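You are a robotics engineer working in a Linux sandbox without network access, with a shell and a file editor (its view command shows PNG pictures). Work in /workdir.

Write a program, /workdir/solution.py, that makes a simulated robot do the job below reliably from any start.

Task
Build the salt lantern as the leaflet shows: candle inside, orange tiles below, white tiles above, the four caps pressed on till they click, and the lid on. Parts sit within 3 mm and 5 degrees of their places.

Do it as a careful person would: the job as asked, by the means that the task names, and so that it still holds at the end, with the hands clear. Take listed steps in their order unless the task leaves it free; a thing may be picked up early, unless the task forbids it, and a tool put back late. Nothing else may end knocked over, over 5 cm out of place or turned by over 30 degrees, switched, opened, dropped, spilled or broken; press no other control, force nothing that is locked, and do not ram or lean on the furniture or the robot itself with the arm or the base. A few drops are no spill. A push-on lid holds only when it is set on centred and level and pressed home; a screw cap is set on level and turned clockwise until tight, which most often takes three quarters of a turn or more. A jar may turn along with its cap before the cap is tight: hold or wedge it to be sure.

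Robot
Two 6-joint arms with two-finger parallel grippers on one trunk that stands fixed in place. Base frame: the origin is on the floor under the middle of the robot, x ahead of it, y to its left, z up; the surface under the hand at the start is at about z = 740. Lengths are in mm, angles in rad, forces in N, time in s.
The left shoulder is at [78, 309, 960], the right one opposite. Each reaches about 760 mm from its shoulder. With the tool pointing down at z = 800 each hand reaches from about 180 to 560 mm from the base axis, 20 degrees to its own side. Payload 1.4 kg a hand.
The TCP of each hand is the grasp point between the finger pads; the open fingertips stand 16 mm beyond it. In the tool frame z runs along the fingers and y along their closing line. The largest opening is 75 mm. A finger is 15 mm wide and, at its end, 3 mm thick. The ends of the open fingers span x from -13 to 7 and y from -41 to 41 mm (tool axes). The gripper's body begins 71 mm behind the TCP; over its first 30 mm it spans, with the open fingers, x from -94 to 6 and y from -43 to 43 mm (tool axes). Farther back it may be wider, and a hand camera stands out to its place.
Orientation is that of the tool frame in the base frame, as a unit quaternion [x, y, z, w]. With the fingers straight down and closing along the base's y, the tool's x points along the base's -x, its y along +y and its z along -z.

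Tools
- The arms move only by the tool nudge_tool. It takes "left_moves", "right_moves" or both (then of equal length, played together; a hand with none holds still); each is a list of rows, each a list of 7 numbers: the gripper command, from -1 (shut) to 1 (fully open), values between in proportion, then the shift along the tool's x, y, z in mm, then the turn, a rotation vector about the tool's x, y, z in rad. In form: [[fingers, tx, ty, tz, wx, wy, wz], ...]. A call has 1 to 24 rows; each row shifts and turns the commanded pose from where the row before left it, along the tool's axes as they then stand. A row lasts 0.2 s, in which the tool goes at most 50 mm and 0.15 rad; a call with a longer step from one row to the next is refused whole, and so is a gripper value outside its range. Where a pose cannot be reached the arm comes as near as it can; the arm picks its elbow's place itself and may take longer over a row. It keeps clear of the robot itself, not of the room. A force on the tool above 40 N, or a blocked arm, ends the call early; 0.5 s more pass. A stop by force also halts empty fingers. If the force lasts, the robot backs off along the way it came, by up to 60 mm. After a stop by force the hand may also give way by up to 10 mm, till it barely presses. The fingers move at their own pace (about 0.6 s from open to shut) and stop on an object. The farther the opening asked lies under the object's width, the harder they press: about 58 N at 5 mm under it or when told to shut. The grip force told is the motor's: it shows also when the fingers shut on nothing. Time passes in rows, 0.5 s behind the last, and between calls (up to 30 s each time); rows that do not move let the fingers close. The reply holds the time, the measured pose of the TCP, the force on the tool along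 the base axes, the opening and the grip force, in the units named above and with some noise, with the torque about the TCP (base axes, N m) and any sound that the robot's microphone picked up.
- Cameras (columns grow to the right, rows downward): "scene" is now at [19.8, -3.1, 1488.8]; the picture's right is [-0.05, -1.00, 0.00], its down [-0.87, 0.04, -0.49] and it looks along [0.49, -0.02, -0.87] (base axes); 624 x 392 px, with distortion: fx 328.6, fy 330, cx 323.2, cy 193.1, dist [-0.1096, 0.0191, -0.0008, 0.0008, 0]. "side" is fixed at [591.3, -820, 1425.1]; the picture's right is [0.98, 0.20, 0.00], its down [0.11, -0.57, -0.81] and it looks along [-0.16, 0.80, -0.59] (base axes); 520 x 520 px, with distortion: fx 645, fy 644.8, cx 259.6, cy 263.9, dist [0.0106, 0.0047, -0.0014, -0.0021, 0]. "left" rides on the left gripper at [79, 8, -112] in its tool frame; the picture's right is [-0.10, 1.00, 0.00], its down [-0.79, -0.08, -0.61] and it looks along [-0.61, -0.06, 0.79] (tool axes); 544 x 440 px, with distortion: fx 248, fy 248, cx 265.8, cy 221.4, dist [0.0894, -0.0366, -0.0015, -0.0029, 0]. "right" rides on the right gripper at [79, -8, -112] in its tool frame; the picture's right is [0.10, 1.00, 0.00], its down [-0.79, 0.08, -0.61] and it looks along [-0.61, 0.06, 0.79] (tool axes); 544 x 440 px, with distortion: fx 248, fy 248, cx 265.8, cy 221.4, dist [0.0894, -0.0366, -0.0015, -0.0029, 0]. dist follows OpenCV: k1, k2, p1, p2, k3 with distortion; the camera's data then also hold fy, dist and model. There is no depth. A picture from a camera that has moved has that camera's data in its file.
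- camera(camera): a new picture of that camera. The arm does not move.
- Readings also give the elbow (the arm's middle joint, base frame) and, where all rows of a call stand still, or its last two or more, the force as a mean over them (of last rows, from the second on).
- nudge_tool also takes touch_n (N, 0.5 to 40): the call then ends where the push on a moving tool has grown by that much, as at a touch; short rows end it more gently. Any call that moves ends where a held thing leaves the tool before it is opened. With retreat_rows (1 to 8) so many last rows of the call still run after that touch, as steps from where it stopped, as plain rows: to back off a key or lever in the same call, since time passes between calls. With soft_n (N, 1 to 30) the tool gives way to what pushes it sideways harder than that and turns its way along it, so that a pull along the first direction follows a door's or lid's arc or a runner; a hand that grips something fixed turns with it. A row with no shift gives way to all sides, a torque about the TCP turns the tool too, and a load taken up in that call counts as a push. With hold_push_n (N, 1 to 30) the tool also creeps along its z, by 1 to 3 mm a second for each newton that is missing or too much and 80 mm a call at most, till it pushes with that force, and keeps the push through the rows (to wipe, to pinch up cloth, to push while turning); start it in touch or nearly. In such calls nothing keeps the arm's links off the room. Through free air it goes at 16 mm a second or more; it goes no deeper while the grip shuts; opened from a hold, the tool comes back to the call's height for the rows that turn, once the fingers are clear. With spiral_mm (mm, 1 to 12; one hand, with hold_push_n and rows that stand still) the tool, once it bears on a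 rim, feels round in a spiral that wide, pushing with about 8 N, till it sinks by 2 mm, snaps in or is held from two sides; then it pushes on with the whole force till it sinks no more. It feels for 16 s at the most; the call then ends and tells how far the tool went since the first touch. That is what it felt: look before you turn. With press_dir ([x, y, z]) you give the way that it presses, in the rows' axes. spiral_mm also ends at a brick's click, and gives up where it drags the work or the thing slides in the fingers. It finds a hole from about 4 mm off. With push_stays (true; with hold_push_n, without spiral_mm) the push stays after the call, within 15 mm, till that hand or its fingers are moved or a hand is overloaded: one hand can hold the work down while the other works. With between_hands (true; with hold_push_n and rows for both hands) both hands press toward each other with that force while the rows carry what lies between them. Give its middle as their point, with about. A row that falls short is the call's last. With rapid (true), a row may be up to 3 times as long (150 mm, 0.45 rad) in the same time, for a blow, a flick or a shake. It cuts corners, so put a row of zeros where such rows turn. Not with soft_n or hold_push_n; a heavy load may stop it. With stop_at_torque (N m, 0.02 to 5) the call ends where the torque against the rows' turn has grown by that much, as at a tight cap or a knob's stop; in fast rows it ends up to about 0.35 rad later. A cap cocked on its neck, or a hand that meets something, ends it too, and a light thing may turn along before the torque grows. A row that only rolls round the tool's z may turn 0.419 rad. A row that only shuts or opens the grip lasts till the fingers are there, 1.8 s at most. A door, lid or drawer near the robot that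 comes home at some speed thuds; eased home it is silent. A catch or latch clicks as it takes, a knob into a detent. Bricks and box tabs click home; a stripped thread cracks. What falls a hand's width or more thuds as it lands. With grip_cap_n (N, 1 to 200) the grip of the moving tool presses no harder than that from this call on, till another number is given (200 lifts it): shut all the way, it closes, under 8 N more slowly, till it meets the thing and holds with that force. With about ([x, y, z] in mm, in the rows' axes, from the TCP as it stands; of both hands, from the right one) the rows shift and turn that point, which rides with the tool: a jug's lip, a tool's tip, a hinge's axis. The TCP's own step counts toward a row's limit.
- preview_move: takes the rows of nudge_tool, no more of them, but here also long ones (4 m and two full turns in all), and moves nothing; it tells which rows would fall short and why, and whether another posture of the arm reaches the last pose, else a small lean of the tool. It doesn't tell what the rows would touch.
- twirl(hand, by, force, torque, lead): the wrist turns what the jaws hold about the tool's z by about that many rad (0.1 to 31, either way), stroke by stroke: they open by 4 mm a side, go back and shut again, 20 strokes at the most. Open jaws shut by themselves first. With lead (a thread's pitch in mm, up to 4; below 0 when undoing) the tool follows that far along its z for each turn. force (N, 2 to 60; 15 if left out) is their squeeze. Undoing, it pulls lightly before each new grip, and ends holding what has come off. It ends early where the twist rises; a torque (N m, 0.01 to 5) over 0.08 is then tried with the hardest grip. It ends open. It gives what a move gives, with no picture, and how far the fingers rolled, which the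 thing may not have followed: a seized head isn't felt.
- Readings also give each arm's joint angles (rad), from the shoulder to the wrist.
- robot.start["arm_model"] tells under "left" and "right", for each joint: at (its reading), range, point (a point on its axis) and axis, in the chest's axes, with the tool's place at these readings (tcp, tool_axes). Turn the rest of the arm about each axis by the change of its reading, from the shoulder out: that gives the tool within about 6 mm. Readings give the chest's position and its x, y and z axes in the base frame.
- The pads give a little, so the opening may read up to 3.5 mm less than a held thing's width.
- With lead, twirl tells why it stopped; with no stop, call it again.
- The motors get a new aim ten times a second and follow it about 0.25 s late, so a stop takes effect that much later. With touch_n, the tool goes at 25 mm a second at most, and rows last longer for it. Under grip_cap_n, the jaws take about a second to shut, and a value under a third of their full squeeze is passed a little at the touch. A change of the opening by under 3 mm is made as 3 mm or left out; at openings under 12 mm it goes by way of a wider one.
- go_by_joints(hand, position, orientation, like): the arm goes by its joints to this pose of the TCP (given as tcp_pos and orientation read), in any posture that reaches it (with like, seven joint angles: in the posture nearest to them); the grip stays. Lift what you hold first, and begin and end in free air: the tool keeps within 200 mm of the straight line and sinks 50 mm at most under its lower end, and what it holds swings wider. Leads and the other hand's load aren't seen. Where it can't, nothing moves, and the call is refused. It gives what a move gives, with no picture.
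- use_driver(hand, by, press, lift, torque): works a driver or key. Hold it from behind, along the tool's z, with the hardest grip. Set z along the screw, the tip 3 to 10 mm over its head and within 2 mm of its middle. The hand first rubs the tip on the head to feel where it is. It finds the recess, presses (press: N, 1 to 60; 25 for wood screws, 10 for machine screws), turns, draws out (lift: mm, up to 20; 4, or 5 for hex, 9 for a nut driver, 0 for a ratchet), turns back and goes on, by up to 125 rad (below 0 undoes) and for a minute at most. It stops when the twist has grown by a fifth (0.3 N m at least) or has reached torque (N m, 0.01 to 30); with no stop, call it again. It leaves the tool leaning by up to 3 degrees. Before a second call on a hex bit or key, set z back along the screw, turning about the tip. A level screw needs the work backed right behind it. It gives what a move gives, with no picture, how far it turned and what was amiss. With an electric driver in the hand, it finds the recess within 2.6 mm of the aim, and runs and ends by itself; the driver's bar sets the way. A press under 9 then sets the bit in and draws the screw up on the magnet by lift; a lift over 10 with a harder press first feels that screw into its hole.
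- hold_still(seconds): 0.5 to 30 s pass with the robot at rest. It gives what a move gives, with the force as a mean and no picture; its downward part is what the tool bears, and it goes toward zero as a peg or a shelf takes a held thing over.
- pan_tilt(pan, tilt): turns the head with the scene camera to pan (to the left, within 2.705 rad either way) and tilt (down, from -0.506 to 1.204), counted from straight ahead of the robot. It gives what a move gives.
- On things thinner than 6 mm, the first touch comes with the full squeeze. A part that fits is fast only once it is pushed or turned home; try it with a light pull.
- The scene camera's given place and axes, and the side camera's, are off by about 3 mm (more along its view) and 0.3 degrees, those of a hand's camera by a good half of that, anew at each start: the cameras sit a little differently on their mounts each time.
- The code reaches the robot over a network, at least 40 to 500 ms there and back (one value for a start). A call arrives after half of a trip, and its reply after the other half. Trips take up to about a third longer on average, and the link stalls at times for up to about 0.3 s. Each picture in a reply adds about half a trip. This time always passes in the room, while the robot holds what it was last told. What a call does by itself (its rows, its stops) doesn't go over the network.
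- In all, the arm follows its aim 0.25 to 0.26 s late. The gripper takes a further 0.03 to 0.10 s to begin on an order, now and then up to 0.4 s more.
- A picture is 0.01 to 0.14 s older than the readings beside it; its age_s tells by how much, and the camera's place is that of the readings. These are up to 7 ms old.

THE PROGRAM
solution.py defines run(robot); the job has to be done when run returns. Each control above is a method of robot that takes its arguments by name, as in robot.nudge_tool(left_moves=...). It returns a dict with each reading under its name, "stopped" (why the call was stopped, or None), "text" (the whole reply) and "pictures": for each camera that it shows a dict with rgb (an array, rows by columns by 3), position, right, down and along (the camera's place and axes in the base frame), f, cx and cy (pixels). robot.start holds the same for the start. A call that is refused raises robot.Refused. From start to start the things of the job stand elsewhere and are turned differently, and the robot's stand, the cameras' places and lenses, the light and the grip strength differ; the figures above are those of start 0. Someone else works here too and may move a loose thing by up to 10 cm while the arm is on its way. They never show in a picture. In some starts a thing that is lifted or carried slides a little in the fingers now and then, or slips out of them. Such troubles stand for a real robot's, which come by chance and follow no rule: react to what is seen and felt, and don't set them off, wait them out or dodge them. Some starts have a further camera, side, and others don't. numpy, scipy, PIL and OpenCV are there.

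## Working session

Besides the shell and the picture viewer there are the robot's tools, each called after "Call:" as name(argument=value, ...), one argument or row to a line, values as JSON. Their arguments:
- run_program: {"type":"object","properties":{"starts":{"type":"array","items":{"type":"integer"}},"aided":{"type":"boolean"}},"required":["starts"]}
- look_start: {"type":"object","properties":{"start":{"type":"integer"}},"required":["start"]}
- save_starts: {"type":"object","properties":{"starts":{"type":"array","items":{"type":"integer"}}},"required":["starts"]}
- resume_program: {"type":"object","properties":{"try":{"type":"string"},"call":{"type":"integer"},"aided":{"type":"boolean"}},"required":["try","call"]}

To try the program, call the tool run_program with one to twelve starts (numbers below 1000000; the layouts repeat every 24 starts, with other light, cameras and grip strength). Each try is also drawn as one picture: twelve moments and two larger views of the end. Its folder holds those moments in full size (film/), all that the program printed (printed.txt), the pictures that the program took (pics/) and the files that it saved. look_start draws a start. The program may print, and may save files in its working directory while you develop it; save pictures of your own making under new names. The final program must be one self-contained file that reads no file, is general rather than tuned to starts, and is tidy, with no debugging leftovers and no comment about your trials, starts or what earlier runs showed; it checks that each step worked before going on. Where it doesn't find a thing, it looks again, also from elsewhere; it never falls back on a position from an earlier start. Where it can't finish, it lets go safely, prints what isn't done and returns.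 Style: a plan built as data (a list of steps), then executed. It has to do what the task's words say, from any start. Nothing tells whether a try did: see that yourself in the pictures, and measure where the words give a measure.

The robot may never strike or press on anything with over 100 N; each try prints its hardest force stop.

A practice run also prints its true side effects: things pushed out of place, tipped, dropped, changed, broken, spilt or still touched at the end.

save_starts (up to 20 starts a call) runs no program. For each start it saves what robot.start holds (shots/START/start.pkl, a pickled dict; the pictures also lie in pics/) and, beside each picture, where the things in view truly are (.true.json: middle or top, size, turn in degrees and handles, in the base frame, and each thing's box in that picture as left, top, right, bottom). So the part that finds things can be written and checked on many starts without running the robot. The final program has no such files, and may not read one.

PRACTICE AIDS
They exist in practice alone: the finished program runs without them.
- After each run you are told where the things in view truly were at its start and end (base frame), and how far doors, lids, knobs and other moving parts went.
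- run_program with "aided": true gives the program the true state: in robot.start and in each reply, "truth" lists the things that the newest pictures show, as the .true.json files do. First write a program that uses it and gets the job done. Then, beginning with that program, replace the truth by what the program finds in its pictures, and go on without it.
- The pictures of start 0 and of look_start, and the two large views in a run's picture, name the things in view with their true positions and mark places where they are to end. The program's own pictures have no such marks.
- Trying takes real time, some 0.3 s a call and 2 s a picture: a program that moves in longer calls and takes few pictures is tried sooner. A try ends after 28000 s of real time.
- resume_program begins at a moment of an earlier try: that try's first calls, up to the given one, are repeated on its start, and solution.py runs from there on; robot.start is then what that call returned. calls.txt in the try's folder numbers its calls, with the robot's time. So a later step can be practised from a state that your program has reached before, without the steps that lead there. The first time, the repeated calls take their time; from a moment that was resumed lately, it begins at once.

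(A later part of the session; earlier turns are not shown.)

```bash
cd /workdir && cat src/e_motion.py
```

```text
# ---------------------------------------------------------------- moving

STIFFNESS = np.array([80, 80, 80, 10, 10, 10.0])                    # N m for each rad
STICTION = np.array([0.2, 0.4, -0.45, 0.55, 0.4, 0.35]) * DEG       # about what a joint stays behind
APPROACH = 45.0                                                     # a hand comes down from this far above
PARKED = {"left": spot(275, 385, 975) @ DOWN, "right": spot(215, -500, 975) @ DOWN}
HAND_BULK = np.array([((-95, -65, -240), (15, 65, 17)), ((0, -30, -145), (105, 30, -100))], float)


def other_side(side):
    return next(name for name in SIDES if name != side)


@dataclass(eq=False)
class Obstacle:
    pose: np.ndarray
    boxes: np.ndarray
    owner: object = None


def at_rest(world, without=()):
    """The things that no hand holds, as obstacles."""
    return [Obstacle(world.pose(thing), thing.shape.bulk, thing)
            for thing in world.things if not thing.hand and thing not in without]


def chunks(mask, size=200):
    """The indices at which a mask is set, a few at a time."""
    indices = np.flatnonzero(mask)
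    return [indices[first:first + size] for first in range(0, len(indices), size)]


def gaps(tools, spheres, obstacles, far=40.0):
    """For each tool pose, the gap between the spheres and each obstacle, up to far."""
    points = apply(tools, spheres[:, :3])
    low, high = (points - spheres[:, 3:]).min(1) - far, (points + spheres[:, 3:]).max(1) + far
    out = np.full((len(tools), len(obstacles)), float(far))
    for index, obstacle in enumerate(obstacles):
        for corners in obstacle.boxes:
            middle, half = apply(obstacle.pose, corners.mean(0)), (corners[1] - corners[0]) / 2
            extent = abs(obstacle.pose[:3, :3]) @ half
            near = ((middle + extent > low) & (middle - extent < high)).all(1)
            if near.any():
                beyond = abs((points[near] - middle) @ obstacle.pose[:3, :3]) - half
                gap = np.linalg.norm(beyond.clip(0), axis=2) + beyond.max(2).clip(None, 0) - spheres[:, 3]
                out[near, index] = np.minimum(out[near, index], gap.min(1))
    return out


def find_route(side, start, goal, spheres, obstacles, rng, wanted=16.0):
    """Joint waypoints from one tool pose to another that keep clear of the obstacles.

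    Near its ends, a route may pass an obstacle as closely as those ends do.
    """
    ends = np.array([start, goal])
    end_gaps = np.minimum(gaps(ends, spheres, obstacles) - 1.5, wanted)

    def is_free(a, b, near):
        tools = tool_pose(side, np.linspace(a, b, int(abs(a - b).max() / 0.02) + 3))
        away = np.linalg.norm(tools[:, None, :3, 3] - ends[:, :3, 3], axis=2)
        needed = (end_gaps + 0.2 * (away[..., None] - near).clip(0)).min(1).clip(None, wanted)
        return (gaps(tools, spheres, obstacles, wanted + 1) >= needed).all()

    poses = [start, goal] + [shift(z=up) @ end for end in ends for up in (25, 50, 80, 110, 150, 190)]
    for near in (12, 40, 80, 120):
        nodes = joint_angles(side, np.array(poses))
        usable = (joint_room(nodes) > 0.07) & (gaps(np.array(poses), spheres, obstacles).min(1) > end_gaps.min())
        nodes = nodes[usable | (np.arange(len(nodes)) < 2)]
        tips = tool_pose(side, nodes)[:, :3, 3]
        cost = (np.linalg.norm(tips[:, None] - tips, axis=2) + 100 * abs(nodes[:, None] - nodes).max(2) + 30)
        checked = np.eye(len(nodes), dtype=bool)
        while (~checked).any() and checked.sum() < 500:
            lengths, before = dijkstra(cost, indices=0, return_predecessors=True)
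            if not np.isfinite(lengths[1]):
                break
            path = [1]
            while path[0]:
                path.insert(0, before[path[0]])
            for a, b in zip(path, path[1:]):
                if not checked[a, b]:
                    checked[a, b] = checked[b, a] = True
                    if not is_free(nodes[a], nodes[b], near):
                        cost[a, b] = cost[b, a] = 0
                        break
            else:
                return nodes[path]
        for _ in range(25):
            pose = between(start, goal, 8)[rng.integers(8)]
            pose[:3, 3] += rng.uniform((-160, -90, 0), (90, 90, 200))
            poses.append(pose @ turn(Y, rng.uniform(-0.3, 0.4)))
    raise Trouble(f"no free way for the {side} hand")


class Palette:
    """Learns from pictures of known things which tones each colour takes on, and how far the mat goes."""
    lowest, steps, size = np.array([-3.2, -3.2, -0.45]), np.array([0.15, 0.08, 0.02]), (32, 48, 40)

    def __init__(self):
        self.counts = {name: np.zeros(self.size) for name in COLOURS}
        self.mat = np.array([(400, 0), (400, 0)], float)

    def bins(self, view):
        bins = ((view.tones - self.lowest) / self.steps).astype(int)
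        return np.ravel_multi_index(np.moveaxis(bins, -1, 0), self.size, "clip")

    def likelihood(self, view, name):
        return gaussian_filter(self.counts[name], 1.0).ravel()[self.bins(view)] / (self.counts[name].sum() + 1)

    def study(self, rig, view):
        """Learns from a picture, and returns what the known things should look like in it."""
        camera, rays, size = rig.world.camera(view), view.rays(), view.clear.shape
        depth = ((camera[2, 3] - TABLE) / (-rays @ camera[2, :3]).clip(0.05)).reshape(size)
        colours = np.full(size, "mat", "U8")
        for thing in rig.world.things:
            own = depth_in([(thing.shape, rig.world.pose(thing))], camera, rays).reshape(size)
            colours[own < depth], depth = thing.shape.colour, np.minimum(own, depth)
        points = apply(camera, rays.reshape(size + (3,)) * depth[..., None])
        flat, area = points[..., :2], np.reshape(WORK_AREA, (2, 2)).T
        mat = (colours == "mat") & (view.colour("mat") > 0.9) & ((flat > area[0]) & (flat < area[1])).all(2)
        mat = np.r_[self.mat, flat[cv2.erode(mat * view.clear, np.ones((9, 9))) > 0]]
        self.mat = np.array([mat.min(0), mat.max(0)])
        leaflet = rig.room["leaflet"]
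        open_air = depth_in([(Shape(None, [], leaflet.boxes), leaflet.pose)], camera, rays).reshape(size) > depth + 10
        within = ((flat > self.mat[0]) & (flat < self.mat[1])).all(2) * open_air * (colours != "black") * view.clear
        masks = {name: (colours == name).astype(np.uint8) for name in COLOURS}
        for name, mask in masks.items():
            seen = self.bins(view)[cv2.erode(mask, np.ones((3, 3))) * within > 0]
            self.counts[name] += np.bincount(seen, minlength=np.prod(self.size)).reshape(self.size)
        return SimpleNamespace(depth=depth, points=points, within=within, masks=masks)


class Rig:
    """The robot, driven in true poses: the world model's errors are taken out of each command."""

    def __init__(self, robot):
        self.robot, self.world, self.palette, self.room = robot, World(), Palette(), {}
        self.unease = 0.0       # how much chance goes into the choice of grasps, so that a new try differs
        self.heard = ""         # what the replies have told since this was last emptied
        self.adrift = set()     # the arms whose command is known only roughly
        self.note(robot.start)
        self.command = {side: self.reading(side) for side in SIDES}
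        self.opening = dict.fromkeys(SIDES, FULL_OPENING)
        self.trim = {side: np.zeros(6) for side in SIDES}
        for side in SIDES:
            self.world.view(side, robot.start["pictures"][side])

    def note(self, reply):
        self.reply = reply
        for side, arm in self.world.arms.items():
            arm.q, arm.width = joint_angles(side, self.reading(side)), reply[side + "_gripper_width"]

    def reading(self, side):
        pose = shift(*self.reply[side + "_tcp_pos"])
        pose[:3, :3] = Rotation.from_quat(self.reply[side + "_orientation"]).as_matrix()
        return pose

    def play(self, side, joints):
        """Commands one set of joint angles a row."""
        poses, rows = [], []
        for pose in tool_pose(side, np.clip(joints, LOWER_LIMITS + 0.01, UPPER_LIMITS - 0.01)):
            last = poses[-1] if poses else self.command[side]
            step = to_vector(inverse(last) @ pose)
            poses += list(between(last, pose, int(max(np.linalg.norm(step[:3]) / 48, np.linalg.norm(step[3:]) / 0.145)) + 1))
        for last, pose in zip([self.command[side]] + poses, poses):
            rows.append([self.opening[side] / FULL_OPENING * 2 - 1] + to_vector(inverse(last) @ pose).tolist())
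        for first in range(0, len(rows), 24):
            self.note(self.robot.nudge_tool(**{side + "_moves": rows[first:first + 24]}))
            self.command[side] = poses[min(first + 24, len(rows)) - 1]
            self.check_reply(side)

    def check_reply(self, side):
        self.heard += self.reply["text"]
        if self.reply["stopped"] or "out of reach" in self.reply["text"]:
            self.command[side], self.trim[side] = self.reading(side), np.zeros(6)
            self.adrift.add(side)
            raise Trouble(f"the {side} arm fell short: {self.reply['stopped'] or 'out of reach'}")

    def restate(self, side):
        """Gives the command once more as a whole pose, since rows that fell short don't add up to it."""
        pose = self.command[side]
        self.note(self.robot.go_by_joints(hand=side, position=pose[:3, 3].tolist(),
                                          orientation=Rotation.from_matrix(pose[:3, :3]).as_quat().tolist(),
                                          like=list(self.reply[side + "_joint angles"])))
        self.check_reply(side)
        self.adrift.discard(side)

    def commanded(self, side):
        return joint_angles(side, self.command[side])

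    def joints_for(self, side, pose, force=(0, 0, 0)):
        """The command that brings the tool truly to a pose, and has it push there with a force."""
        q = joint_angles(side, pose)
        if joint_room(q) < 0:
            raise Trouble(f"the {side} arm can't reach that far")
        point, held = pose[:3, 3], self.world.held(side)
        weight = (0, 0, 9.8 * held.shape.mass if held else 0)
        give = joint_torques(joint_twists(side, q), point, np.add(force, weight)) / STIFFNESS
        return q - self.world.joint_error(side, q) @ self.world.x + give + self.trim[side]

    def sweep(self, side, waypoints, pace=30.0, rest=1):
        """Goes through joint waypoints, easing in and out of each."""
        joints = [self.commanded(side)]
        for goal in waypoints:
            step = to_vector(inverse(tool_pose(side, joints[-1])) @ tool_pose(side, goal))
            count = int(max(np.linalg.norm(step[:3]), 330 * np.linalg.norm(step[3:])) / pace) + 2
            eased = (1 - np.cos(np.pi * np.arange(1, count + 1) / count)) / 2
            joints += list(joints[-1] + eased[:, None] * (goal - joints[-1]))
        self.play(side, joints[1:] + joints[-1:] * rest)

    def glide(self, side, pose, pace=12.0, rest=1):
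        """Goes straight to a pose."""
        goal = tool_pose(side, self.joints_for(side, pose))
        count = int(np.linalg.norm(goal[:3, 3] - self.command[side][:3, 3]) / pace) + 1
        joints = list(joint_angles(side, between(self.command[side], goal, count)))
        self.play(side, joints + joints[-1:] * rest)

    def creep(self, side, pose, rows, force=(0, 0, 0), calm=True):
        """Goes a short way, shaking the joints a little so that their friction doesn't hold them back."""
        start, goal = self.commanded(side), self.joints_for(side, pose, force)
        shakes = [3] * rows + [2, 1, 0, 0] * calm
        self.play(side, [start + (goal - start) * min(1, (row + 1) / rows) + STICTION * size * (-1) ** row
                         for row, size in enumerate(shakes)] + [goal] * (not calm))

    def settle(self, side, pose, tolerance, point, tries=3):
        """Works a point of the tool up to its place; tells whether it had to move."""
        def miss():
            return np.linalg.norm(apply(self.world.tool(side), point) - apply(pose, point))

        for attempt in range(tries):
            if miss() < tolerance:
                return attempt > 0
            if attempt:
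                self.trim[side] += 0.6 * np.clip(joint_angles(side, pose) - self.world.true_joints(side), -0.01, 0.01)
            self.creep(side, pose, 2)
        if miss() > 5:
            self.adrift.add(side)
            raise Trouble(f"the {side} hand doesn't get to its place")
        return True

    def grip(self, side, opening, rest=2):
        self.opening[side] = opening
        self.play(side, [self.commanded(side)] * rest)
        return self.world.arms[side].width

    def rise(self, side):
        """Goes straight up, gently at first, till what the hand holds is clear, or its fingers can move freely."""
        tool, held = self.world.tool(side), self.world.held(side)
        tools = np.array([shift(z=up) @ tool for up in np.arange(APPROACH, 130, 8)])
        if held:
            room = gaps(tools @ self.world.local(held), held.shape.spheres, at_rest(self.world), 4)
        else:
            spheres = np.concatenate([hand_spheres(side, opening) for opening in (0, 25, 50, 75)])
            room = gaps(tools, spheres[spheres[:, 2] > -60], at_rest(self.world), 7)
        self.creep(side, shift(z=15) @ tool, 3, calm=False)
        self.glide(side, tools[np.where(joint_room(joint_angles(side, tools)) > 0.05, room.min(1), -np.inf).argmax()])

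    def standing(self, without=()):
        """The room and the things at rest in it, as obstacles."""
        return [*self.room.values(), *at_rest(self.world, without)]

    def obstacles(self, side):
        """Everything that a hand has to keep clear of."""
        return self.standing() + [Obstacle(self.world.tool(other_side(side)), HAND_BULK)]

    def leeway(self, side, tools, opening):
        """How far the joints stay from their limits at each tool pose; below 0 if the arm doesn't fit there."""
        true = joint_angles(side, tools)
        q = true - self.world.joint_error(side, joint_angles(side, PARKED[side])) @ self.world.x
        room = np.minimum(joint_room(q), q[:, 2] - LOWER_LIMITS[2] - 0.19)
        for chunk in chunks(room > 0):
            walls = gaps(links(side, true[chunk])[2], FOREARM_SPHERES, [self.room["wall"], self.room["leaflet"]])
            body = gaps(tool_pose(side, q[chunk]), hand_spheres(side, opening), [self.room["body"]])
            room[chunk[(walls.min(1) < 20) | (body[:, 0] < 0)]] = -1
        return room

    def travel(self, side, goal):
        """Goes to a pose through free air."""
        spheres, held = hand_spheres(side, round(max(self.world.arms[side].width, self.opening[side]))), self.world.held(side)
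        if held:
            skin = apply(self.world.local(held), held.shape.skin)
            spheres = np.r_[spheres, np.c_[skin, np.zeros(len(skin))]]
        self.trim[side] = np.zeros(6)
        ends = self.world.tool(side), goal
        readings = self.reading(side), tool_pose(side, self.joints_for(side, goal))
        # The robot minds its body by its readings, so the body also counts where they make it seem to be.
        seeming = [Obstacle(end @ inverse(read), ROBOT_BODY) for end, read in zip(ends, readings)]
        route = find_route(side, *ends, spheres, self.obstacles(side) + seeming, self.world.rng)
        self.sweep(side, [self.joints_for(side, tool_pose(side, q)) for q in route[1:]], 24.0 if held else 30.0, 2)
        if side in self.adrift or self.lag(side) > 12:
            self.restate(side)
        if self.lag(side) > 18:
            raise Trouble(f"something holds the {side} hand back")

    def lag(self, side):
        return np.linalg.norm((self.reading(side) - self.command[side])[:3, 3])

    def is_parked(self, side):
        return np.linalg.norm(self.world.tool(side)[:3, 3] - PARKED[side][:3, 3]) < 30

    def park(self, side):
        if not self.is_parked(side):
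            self.travel(side, PARKED[side])

    def picture(self, name, fingers=False):
        view = self.world.view(name, self.robot.camera(camera=name)["pictures"][name])
        if fingers:
            self.world.fit_fingers(view)
        self.world.blank_robot(view)
        return view

    def look(self, name, but=(), fingers=False):
        """Takes a picture and fits all things at rest to it, but for some."""
        view = self.picture(name, fingers)
        view.placed = self.world.fit(view, [t for t in self.world.things if not t.hand and t not in but])
        return view
```

```bash
cd /workdir && cat src/g_plan.py src/h_find.py
```

```text
# ---------------------------------------------------------------- choosing grasps

NO_WAY = 1000.0
HOVER = 25.0                    # a part travels to this far above its seat's mouth
TILTS = range(-30, 70, 5)
LYING_TILTS = (*range(-100, -40, 10), 60, 65, 70, *range(80, 140, 10))


def spins(count, of=None):
    """The first turns about z of so many that make a full turn."""
    return turn(Z, np.arange(count) * 2 * np.pi / (of or count))


def flips(height):
    """A part as it is, and upside down."""
    return np.array([np.eye(4), shift(z=height) @ turn(X, np.pi)])


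@dataclass(eq=False)
class Grip:
    """A family of grasps: the pads meet at each of the pinches, with the tool at each of the tilts."""
    pinches: tuple
    tilts: tuple
    pad: tuple                  # the point of the tool that comes to lie at the pinch
    width: float
    opening: float
    floor: float = -np.inf      # the fingertips stay above this height
    axes: tuple = (np.eye(4),)  # all this counts in each of these frames of the part

    def frames(self):
        """The pads' frames in the part's axes."""
        tips = np.array([(x, 0, z) for z, near, far, _ in FINGER[:3] for x in (near, far)]) - self.pad
        frames = [shift(*pinch) @ pointing(0, tilt * DEG) for pinch in self.pinches for tilt in self.tilts]
        return [axes @ shift(z=max(0, self.floor - apply(frame, tips)[:, 2].min())) @ frame
                for axes in self.axes for frame in frames]


class Handling:
    """How one kind of part is held and set down.

    alike are the turns after which it looks the same, and ups its axes that may point up on
    the table. It sinks by entry from the first touch of its seat, under a push of peck, and
    may slide the last of that, up to fall, by itself.
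    """

    def __init__(self, grips, alike, ups, entry, fall=0.0, peck=1.5):
        self.alike, self.ups = alike.reshape(-1, 4, 4), np.array(ups, float)
        self.entry, self.fall, self.peck = entry, fall, peck
        self.grips = np.array([grip for grip in grips for _ in grip.frames()])
        self.grasps = self.alike[:, None] @ np.array([frame @ shift(*-np.array(grip.pad))
                                                      for grip in grips for frame in grip.frames()])


UP, ENDWAYS, SIDEWAYS = (0, 0, 1), (1, 0, 0), (0, 1, 0)
TILE_GRIPS = [
    Grip([(x, 0, z) for x in (-10, 0, 10) for z in (45, 38)], TILTS, (0, 0, 11), 7.4, 22),
    Grip([(x, 0, 0) for x in (-20, 0, 20)], range(-30, 50, 5), (-2, 0, 13), 52, 68, -2.4,
         [shift(z=TILE_HEIGHT / 2) @ turn(X, np.pi / 2)]),
]
TILE_ALIKE = flips(TILE_HEIGHT)[:, None] @ spins(2)
HANDLING = {
    "candle": Handling([Grip([(0, 0, 30)], TILTS, (0, 0, 10), 38, 64),
                        Grip([(0, 0, 28)], LYING_TILTS, (0, 0, 10), 38, 64)], spins(24), (UP, ENDWAYS), 8, peck=5),
    "post": Handling([Grip([(0, 0, z) for z in (80, 92, 104)], TILTS, (-3, 0, 6), 21.7, 42, axes=spins(4)),
                      Grip([(0, 0, z) for z in (25, 60, 85, 104)], LYING_TILTS, (-2, 0, 9), 21.7, 42, axes=spins(4))],
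                     spins(1), (UP, ENDWAYS, SIDEWAYS, (-1, 0, 0), (0, -1, 0)), 12),
    "orange tile": Handling(TILE_GRIPS, TILE_ALIKE, (UP, ENDWAYS, SIDEWAYS), 105, 72),
    "white tile": Handling(TILE_GRIPS, TILE_ALIKE, (UP, ENDWAYS, SIDEWAYS), 53, 24),
    "frame": Handling([Grip([(0, 46.5, 5), (0, -46.5, 5)], TILTS, (2, 0, 13), 33, 55, 1.5)],
                      flips(FRAME_HEIGHT)[:, None] @ spins(4), (UP,), 21),
    "cap": Handling([Grip([(0, 0, 3)], TILTS, (4, 0, 15), 18, 36, 2),
                     Grip([(0, 0, 7.8)], LYING_TILTS, (2, 0, 11), 18, 36)], spins(24), (UP, ENDWAYS), 10),
    "lid": Handling([Grip([(0, 0, 24)], TILTS, (2, 0, 12), 20, 45, 11, spins(6, of=24))], spins(4), (UP,), 6, peck=3),
}


@dataclass
class Move:
    """One part's way to one place."""
    cost: float
    thing: Thing
    target: np.ndarray
    side: str
    grip: Grip
    grasp: np.ndarray           # the tool's pose in the part's axes
    alike: np.ndarray           # the turn of the part's axes under which that holds


def mismatch(kind, pose, other):
    """How far apart two poses of a part put its corners, but for turns that leave it the same."""
    corners = box_points(SHAPES[kind].low, SHAPES[kind].high, 1000)
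    return np.linalg.norm(apply(pose @ HANDLING[kind].alike, corners) - apply(other, corners), axis=2).max(1).min()


def on_table(kind, pose):
    """The pose in which a part rests on the table that is nearest to a given one."""
    shape, handling = SHAPES[kind], HANDLING[kind]
    variants = pose @ handling.alike
    variant, up = np.unravel_index((variants[:, 2, :3] @ handling.ups.T).argmax(), (len(variants), len(handling.ups)))
    rest = variants[variant].copy()
    rest[:3, :3] = Rotation.align_vectors(UP, rest[:3, :3] @ handling.ups[up])[0].as_matrix() @ rest[:3, :3]
    rest = shift(*apply(pose, shape.centre) - apply(rest, shape.centre)) @ rest
    return shift(z=TABLE - apply(rest, shape.skin)[:, 2].min()) @ rest


def table_places(kind, obstacles, count=8):
    """Poses for a part on some free spots of the table: each of its stances, turned every way."""
    shape = SHAPES[kind]
    spots = np.array([shift(x, y, TABLE + 5) for x in range(240, 540, 20) for y in range(-460, 400, 20)])
    room = gaps(spots, np.zeros((1, 4)), [o for o in obstacles if o.owner != "table"], 150).min(1)
    room -= np.linalg.norm(shape.high - shape.low) / 2 + 15 + 0.05 * abs(spots[:, 0, 3] - 380)
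    places = []
    while len(places) < count and room.max() > 0:
        places.append(spots[room.argmax()])
        room[np.linalg.norm(spots[:, :3, 3] - places[-1][:3, 3], axis=1) < 90] = 0
    turned = []
    stances = [to_pose(np.r_[0, 0, 0, np.cross(up, UP) * np.pi / 2]) for up in HANDLING[kind].ups]
    for pose in (spins(12)[:, None] @ np.array(stances)).reshape(-1, 4, 4):
        pose = shift(*-apply(pose, shape.centre)) @ pose
        if all(abs(pose @ HANDLING[kind].alike - known).max((1, 2)).min() > 0.01 for known in turned):
            turned.append(pose)
    return np.array([on_table(kind, place @ pose) for place in places for pose in turned]).reshape(-1, 4, 4)


def backed_off(tools, distance):
    """Tool poses, drawn back as nearly upward as open fingers can be from a part between them."""
    closing = tools[..., :3, 1]
    away = UP - closing * closing[..., 2:]
    backed = tools.copy()
    backed[..., :3, 3] += distance * away / (np.linalg.norm(away, axis=-1, keepdims=True) + 1e-9)
    return backed


def hand_gaps(side, opening, tools, obstacles):
    """Gaps between the hand and each obstacle, beyond the least that can be allowed."""
    spheres = hand_spheres(side, round(opening))
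    tips = spheres[:, 2] > -5
    return np.minimum(gaps(tools, spheres[tips], obstacles, 20) - 0.5, gaps(tools, spheres[~tips], obstacles, 24) - 4)


def falls(side, grip, tools, obstacles, most):
    """How far above its seat a part has to be let go, for the fingers to stay clear."""
    fall = np.zeros(len(tools))
    tight = np.full(len(tools), most > 0)
    while tight.any():
        raised = tools[tight]
        raised[:, 2, 3] += fall[tight]
        tight[tight] = np.min([hand_gaps(side, width, raised, obstacles).min(1)
                               for width in (grip.width, grip.opening)], 0) < 1.5
        fall[tight] += 3
        tight &= fall < most
    return fall


def rate_tools(rig, side, grip, tools, fixed, passing=(), rise=APPROACH, fall=0.0):
    """The cost of gripping at each tool pose, and what each passing obstacle adds while it is there."""
    tilt, roll = np.arctan2(-tools[:, 2, 0], -tools[:, 2, 2]), tools[:, 2, 1]
    usable, room = (abs(tilt - 0.35) < 0.95) & (abs(roll) < 0.8), np.zeros(len(tools))
    room[usable] = np.min([rig.leeway(side, shift(z=up) @ tools[usable], grip.opening) for up in (0, rise)], 0)
    usable = room > 0.09
    cost = np.where(usable, ((0.4 - room).clip(0) / 0.15) ** 2 + ((tilt - 0.5) / 0.5) ** 2 + (roll / 0.2) ** 2, NO_WAY)
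    crowding = np.zeros((len(tools), len(passing)))
    for chunk in chunks(usable):
        lifted = tools[chunk]
        height = falls(side, grip, lifted, fixed, fall)
        lifted[:, 2, 3] += height
        gap = np.min([hand_gaps(side, grip.opening, backed_off(lifted, distance), [*fixed, *passing])
                      for distance in (0, APPROACH / 2, APPROACH)], 0)
        penalty = np.where(gap > 0, ((14 - gap).clip(0) / 8) ** 2, NO_WAY)
        hidden = (10 - gaps(lifted, SIGHT_LINE, [rig.room["body"]])[:, 0]).clip(0, 20)
        cost[chunk] += penalty[:, :len(fixed)].sum(1) + (height / 20) ** 2 + hidden
        crowding[chunk] = penalty[:, len(fixed):]
    return cost, crowding


def rate_grasps(rig, kind, poses, fixed, passing=(), seats=False):
    """Costs and crowding, as rate_tools gives them, by pose, look-alike turn, side and grasp."""
    handling, shape = HANDLING[kind], SHAPES[kind]
    tools = np.reshape(poses, (-1, 1, 1, 4, 4)) @ handling.grasps
    cost = np.zeros(tools.shape[:2] + (len(SIDES), tools.shape[2]))
    crowding = np.zeros(cost.shape + (len(passing),))
    way = (handling.entry + HOVER, handling.fall) if seats else (APPROACH, 0)
    for (index, side), grip in itertools.product(enumerate(SIDES), set(handling.grips)):
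        own = handling.grips == grip
        rates = rate_tools(rig, side, grip, tools[:, :, own].reshape(-1, 4, 4), fixed, passing, *way)
        clear = hand_gaps(side, grip.opening, handling.grasps[0, own], [Obstacle(np.eye(4), shape.bulk)])[:, 0] > 0
        size = cost.shape[:2] + (own.sum(),)
        cost[:, :, index, own] = rates[0].reshape(size) + NO_WAY * ~clear + rig.unease * rig.world.rng.random(own.sum())
        crowding[:, :, index, own] = rates[1].reshape(size + (len(passing),))
    return cost, crowding


def best_move(thing, target, take, put):
    """The cheapest move, given the costs of the grasps at both its ends."""
    handling, total = HANDLING[thing.kind], take.min(0) + put.min(0)
    side, grasp = np.unravel_index(total.argmin(), total.shape)
    taken, set_down = take[:, side, grasp].argmin(), put[:, side, grasp].argmin()
    return Move(total.min(), thing, target, list(SIDES)[side], handling.grips[grasp], handling.grasps[set_down, grasp],
                handling.alike[taken] @ inverse(handling.alike[set_down]))


def direct_move(rig, parts, seats, base, first):
    """The opening move, with one of the first parts, of the best order in which parts can go to seats."""
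    kind, fixed, count = parts[0].kind, rig.standing(without=parts), len(parts)
    poses = [rig.world.pose(part) for part in parts] + [base @ seat for seat in seats]
    passing = [Obstacle(pose, SHAPES[kind].bulk) for pose in poses]
    cost, crowding = (np.concatenate(pair) for pair in zip(rate_grasps(rig, kind, poses[:count], fixed, passing),
                                                           rate_grasps(rig, kind, poses[count:], fixed, passing, True)))

    @functools.cache
    def best(present):
        waiting = [index for index in range(count) if present[index]]
        empty = [index for index in range(count, len(poses)) if not present[index]]
        choice = NO_WAY * min(len(waiting), len(empty)), None
        for source, target in itertools.product(waiting, empty):
            others = np.array(present) * (np.arange(len(poses)) != source)
            move = best_move(parts[source], seats[target - count], *(cost[end] + crowding[end] @ others
                                                                     for end in (source, target)))
            if move.cost < NO_WAY and (len(waiting) < count or move.thing in first):
                after = tuple(there != (index in (source, target)) for index, there in enumerate(present))
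                choice = min(choice, (move.cost + best(after)[0], move), key=lambda pair: pair[0])
        return choice

    return best((True,) * count + (False,) * len(seats))[1]


def detour(rig, thing, seats, later=()):
    """The first move of a part's best way to one of the seats (poses) by way of the table.

    later are obstacles that will be there by the time the part goes on from the table.
    """
    kind, now = thing.kind, rig.standing(without=[thing])
    places = table_places(kind, now + list(later))
    at_places = rate_grasps(rig, kind, places, now + list(later))[0]
    with_grasp = at_places.min(1) + 4
    to_go = at_seats = rate_grasps(rig, kind, seats, now, seats=True)[0].min((0, 1))
    for _ in range(3):
        from_place = (with_grasp + to_go).min((1, 2))
        to_go = np.minimum(at_seats, (with_grasp + from_place[:, None, None]).min(0, initial=NO_WAY))
    take = rate_grasps(rig, kind, rig.world.pose(thing), now)[0][0]
    moves = [best_move(thing, place, take, put + rest) for place, put, rest in zip(places, at_places, from_place)]
    return min((move for move in moves if move.cost < NO_WAY), key=lambda move: move.cost, default=None)


# ---------------------------------------------------------------- seeking what is missing

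ANYHOW = spread(1.5, 1.5, 1.5, 2.5, 2.5, 2.5)
SEATED = spread(0.7, 0.7, 0.3, 0.5, 0.5, 1)
RARE = 2e-5                     # a tone with this likelihood hardly ever shows on a colour
SEARCH_SPOTS = [(x, y, TABLE) for x in (210, 400, 590) for y in range(-520, 400, 180)]


class Clue:
    """What one picture tells of a missing part: where its colour shows instead of the expected one."""

    def __init__(self, rig, view, kind):
        self.world, self.view, self.kind = copy.deepcopy(rig.world), view, kind
        self.camera, self.known = rig.world.camera(view), rig.palette.study(rig, view)
        own = rig.palette.likelihood(view, SHAPES[kind].colour)
        expected = np.max([rig.palette.likelihood(view, name) * cv2.dilate(mask, np.ones((3, 3)))
                           for name, mask in self.known.masks.items()], 0)
        self.evidence = (own - expected - 0.2 * RARE) / (own + expected + RARE) * self.known.within

    def suspects(self):
        """The middles of the largest patches of the part's colour that nothing accounts for."""
        mask = cv2.morphologyEx((self.evidence > 0.6).astype(np.uint8), cv2.MORPH_OPEN, np.ones((3, 3)))
        count, patches = cv2.connectedComponents(mask)
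        areas = np.bincount(patches.ravel(), (mask * (self.known.depth / self.view.focal[0]) ** 2).ravel(), count)
        least = 0.25 * np.sort(SHAPES[self.kind].high - SHAPES[self.kind].low)[:2].prod()
        return [np.median(self.known.points[patches == patch], 0) for patch in np.argsort(-areas)[:3] if areas[patch] > min(least, 200)]

    def at(self, points):
        """The evidence at points in the camera's axes; none where they are hidden."""
        pixels = self.view.project(points)
        return self.view.pick(self.evidence, pixels) * (np.linalg.norm(points, axis=-1) < self.view.pick(self.known.depth, pixels) + 3)

    def support(self, poses):
        """The evidence summed over the part's outline, for each pose."""
        points, areas = SHAPES[self.kind].faces
        poses = inverse(self.camera) @ poses
        points, areas = apply(poses, points), areas @ poses[:, :3, :3].swapaxes(1, 2)
        shown = (-(points * areas).sum(2)).clip(0) / np.linalg.norm(points, axis=2) ** 3
        return (self.at(points) * shown).sum(1) * np.linalg.norm(poses[:, :3, 3], axis=1).mean() ** 2

    def votes(self, pose, sigmas):
        thing = self.world.add(self.kind, pose, sigmas)
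        trial = self.world.trial_fit(self.view, [thing])
        self.world.forget(thing)
        return (trial.ayes, trial.noes + 0.03 * trial.surprise ** 2) if trial else (0, 0)


def guess_poses(clues, kind, point, rng):
    """Poses near a point in which a part would best cover the patches of its colour, with errors and scores.

    A pose that neither rests on the table nor leans on anything scores less.
    """
    shape = SHAPES[kind]
    radius = np.linalg.norm(shape.high - shape.low) / 2

    def support(poses):
        poses[:, 2, 3] += (TABLE - apply(poses, shape.faces[0])[..., 2].min(1)).clip(0)
        return sum(clue.support(poses) for clue in clues)

    def placed(rotations, centres):
        poses = np.tile(np.eye(4), (len(centres), 1, 1))
        poses[:, :3, :3], poses[:, :3, 3] = rotations.as_matrix(), centres
        return poses @ shift(*-shape.centre)

    cloud = point + rng.uniform((-70, -70, -20), (70, 70, 90), (60000, 3))
    glow = sum(clue.at(apply(inverse(clue.camera), cloud)) for clue in clues)
    cloud = cloud[np.argsort(-glow)[:int(radius * 4)]]
    centres = cloud[rng.integers(len(cloud), size=4000)] + rng.normal(size=(4000, 3)) * radius / 5
    poses = placed(Rotation.random(len(centres), rng), centres)
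    poses[:300] = [on_table(kind, pose) for pose in poses[:300]]
    for size, kept in zip(np.geomspace(0.25 * radius, 0.4, 16), np.geomspace(80, 12, 16).astype(int)):
        poses = poses[np.argsort(-support(poses))[:kept]]
        steps = rng.normal(size=(kept, 20, 6)) * size * (np.arange(20) > 0)[:, None] * (rng.random((kept, 20, 6)) < 0.6)
        steps = steps.reshape(-1, 6)
        tries = np.repeat(poses, 20, 0) @ placed(Rotation.from_rotvec(steps[:, 3:] * 1.5 / radius), shape.centre + steps[:, :3])
        poses = tries[support(tries).reshape(kept, 20).argmax(1) + 20 * np.arange(kept)]
    poses = (poses[:, None, None] @ flips(shape.bulk[0, 1, 2])[:, None] @ spins(4)).reshape(-1, 4, 4)
    resting = np.array([on_table(kind, pose) for pose in poses])
    guesses, scores = [], np.r_[1.05 * support(resting), support(poses)]
    scores[len(resting):] *= np.where(gaps(poses, shape.spheres, at_rest(clues[0].world)).min(1) < 5, 1, 0.7)
    for index in np.argsort(-scores):
        pose = np.r_[resting, poses][index]
        if not guesses or scores[index] > 0.7 * scores.max() and all(mismatch(kind, pose, known[0]) > 4 for known in guesses):
            guesses.append((pose, ON_TABLE / 2 if index < len(resting) else ANYHOW, scores[index]))
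    return guesses[:14]


def vantage_points(rig, point, distances, count):
    """Sides and tool poses from which the hands' cameras see a point well, in different directions."""
    world, choices = rig.world, []
    tools = np.array([shift(*point) @ pointing(heading * DEG, tilt * DEG) @ shift(-20, 0, -distance)
                      for heading in range(-120, 121, 30) for tilt in range(-30, 60, 15) for distance in distances])
    scene = [(thing.shape, world.pose(thing)) for thing in world.things]
    around = point + box_points((-15, -15, 6), (15, 15, 16), 30)
    for side in SIDES:
        usable = rig.leeway(side, tools, FULL_OPENING) > 0.2
        for tool in tools[usable][gaps(tools[usable], hand_spheres(side, FULL_OPENING), rig.standing()).min(1) > 25]:
            camera = tool @ world.mount(side)
            sights = apply(inverse(camera), around)
            hidden = (depth_in(scene, camera, sights) < np.linalg.norm(sights, axis=1)).mean()
            away = camera[:3, 3] - point
            choices.append([2 * hidden + np.linalg.norm(away) / 200 + 0.3 * world.rng.random(), side, tool,
                            away / np.linalg.norm(away)])
    chosen = []
    while choices and len(chosen) < count:
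        choices.sort(key=lambda choice: -choice[0])
        _, side, tool, direction = choices.pop()
        chosen.append((side, tool))
        for choice in choices:
            choice[0] += 3 * np.exp((choice[3] @ direction - 1) / 0.2)
    return sorted(chosen, key=lambda choice: choice[0])


def clues_from_near(rig, kind, point, distances, count):
    """Looks at a point with the hands' cameras, from those vantage points that the arms get to."""
    for side, tool in vantage_points(rig, point, distances, count):
        try:
            rig.park(other_side(side))
            rig.opening[side] = FULL_OPENING
            rig.travel(side, tool)
        except Trouble:
            continue
        yield Clue(rig, rig.look(side), kind)


def examine(rig, kind, point, seats):
    """Looks at a place from close by. If a missing part is there, adds it to the world and returns it."""
    rig.room["unknown"] = Obstacle(shift(*point), np.array([box(40, 40, -20, 45)]))
    try:
        clues = list(clues_from_near(rig, kind, point, (110, 150, 200), 3))
    finally:
        del rig.room["unknown"]
    return identify(rig.world, clues, kind, point, seats) if clues else None


def votes_of(clues, pose, sigmas):
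    """How many of a part's edges the pictures bear out, and how many they don't."""
    return np.sum([clue.votes(pose, sigmas) for clue in clues], 0)


def seated_pose(clues, base, seats):
    """The pose, its errors and the seat, if the clues clearly show the part in one of the seats."""
    for seat in seats:
        if sum(clue.support((base @ seat)[None]) for clue in clues) > 0:
            ayes, noes = votes_of(clues, base @ seat, SEATED)
            if ayes > 3 * noes + 1:
                return base @ seat, SEATED, seat
    return None


def loose_pose(clues, kind, point, rng):
    """The pose near a point that the colours and edges bear out best, if any, and its errors."""
    guesses, best, most = guess_poses(clues, kind, point, rng), None, 1.0
    for pose, sigmas, score in guesses:
        if score > 0:
            ayes, noes = votes_of(clues, pose, sigmas)
            merit = ayes - noes + 3 * len(clues) * (score / guesses[0][2] - 1)
            if merit > most and ayes > 1.3 * noes:
                best, most = (pose, sigmas, None), merit
    return best


def identify(world, clues, kind, point, seats):
    """Adds a part to the world in the pose that some clues show, and returns it."""
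    found = seated_pose(clues, world.base_pose(), seats) or loose_pose(clues, kind, point, world.rng)
    if not found:
        return None
    pose, sigmas, seat = found
    if kind == "post":          # only its grooves tell which way it is turned
        ayes, noes = np.transpose([votes_of(clues, pose @ spin, sigmas) for spin in spins(4)])
        quarter = (ayes / (ayes + noes + 1)).argmax()
        pose, seat = pose @ spins(4)[quarter], None if quarter else seat
    thing = world.add(kind, pose, sigmas)
    world.fit(clues[-1].view, [thing])
    thing.seat, thing.sought = seat, True
    thing.astray = seat is None and not (lean_of(pose) < 0.01 and pose[2, 3] < TABLE + 1)
    return thing


def seek(rig, kind, seats):
    """Finds a missing part: with the head's camera first, then with the hands', spot by spot."""
    last = rig.world.last_seen.get(kind, (400, 0, TABLE))
    spots = sorted(SEARCH_SPOTS, key=lambda place: np.hypot(place[0] - last[0], place[1] - last[1]))

    def clues():
        for side in SIDES:
            rig.park(side)
        yield Clue(rig, rig.look("scene"), kind)
        for place in [(last[0], last[1], TABLE + 30)] + spots:
            yield from clues_from_near(rig, kind, np.array(place, float), (200, 250), 1)

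    for _ in range(2):
        examined = []
        for clue in clues():
            for point in clue.suspects():
                if all(np.linalg.norm(point - known) > 35 for known in examined):
                    examined.append(point)
                    if examine(rig, kind, point, seats):
                        return
    raise Trouble(f"a {kind} is nowhere to be seen")
```

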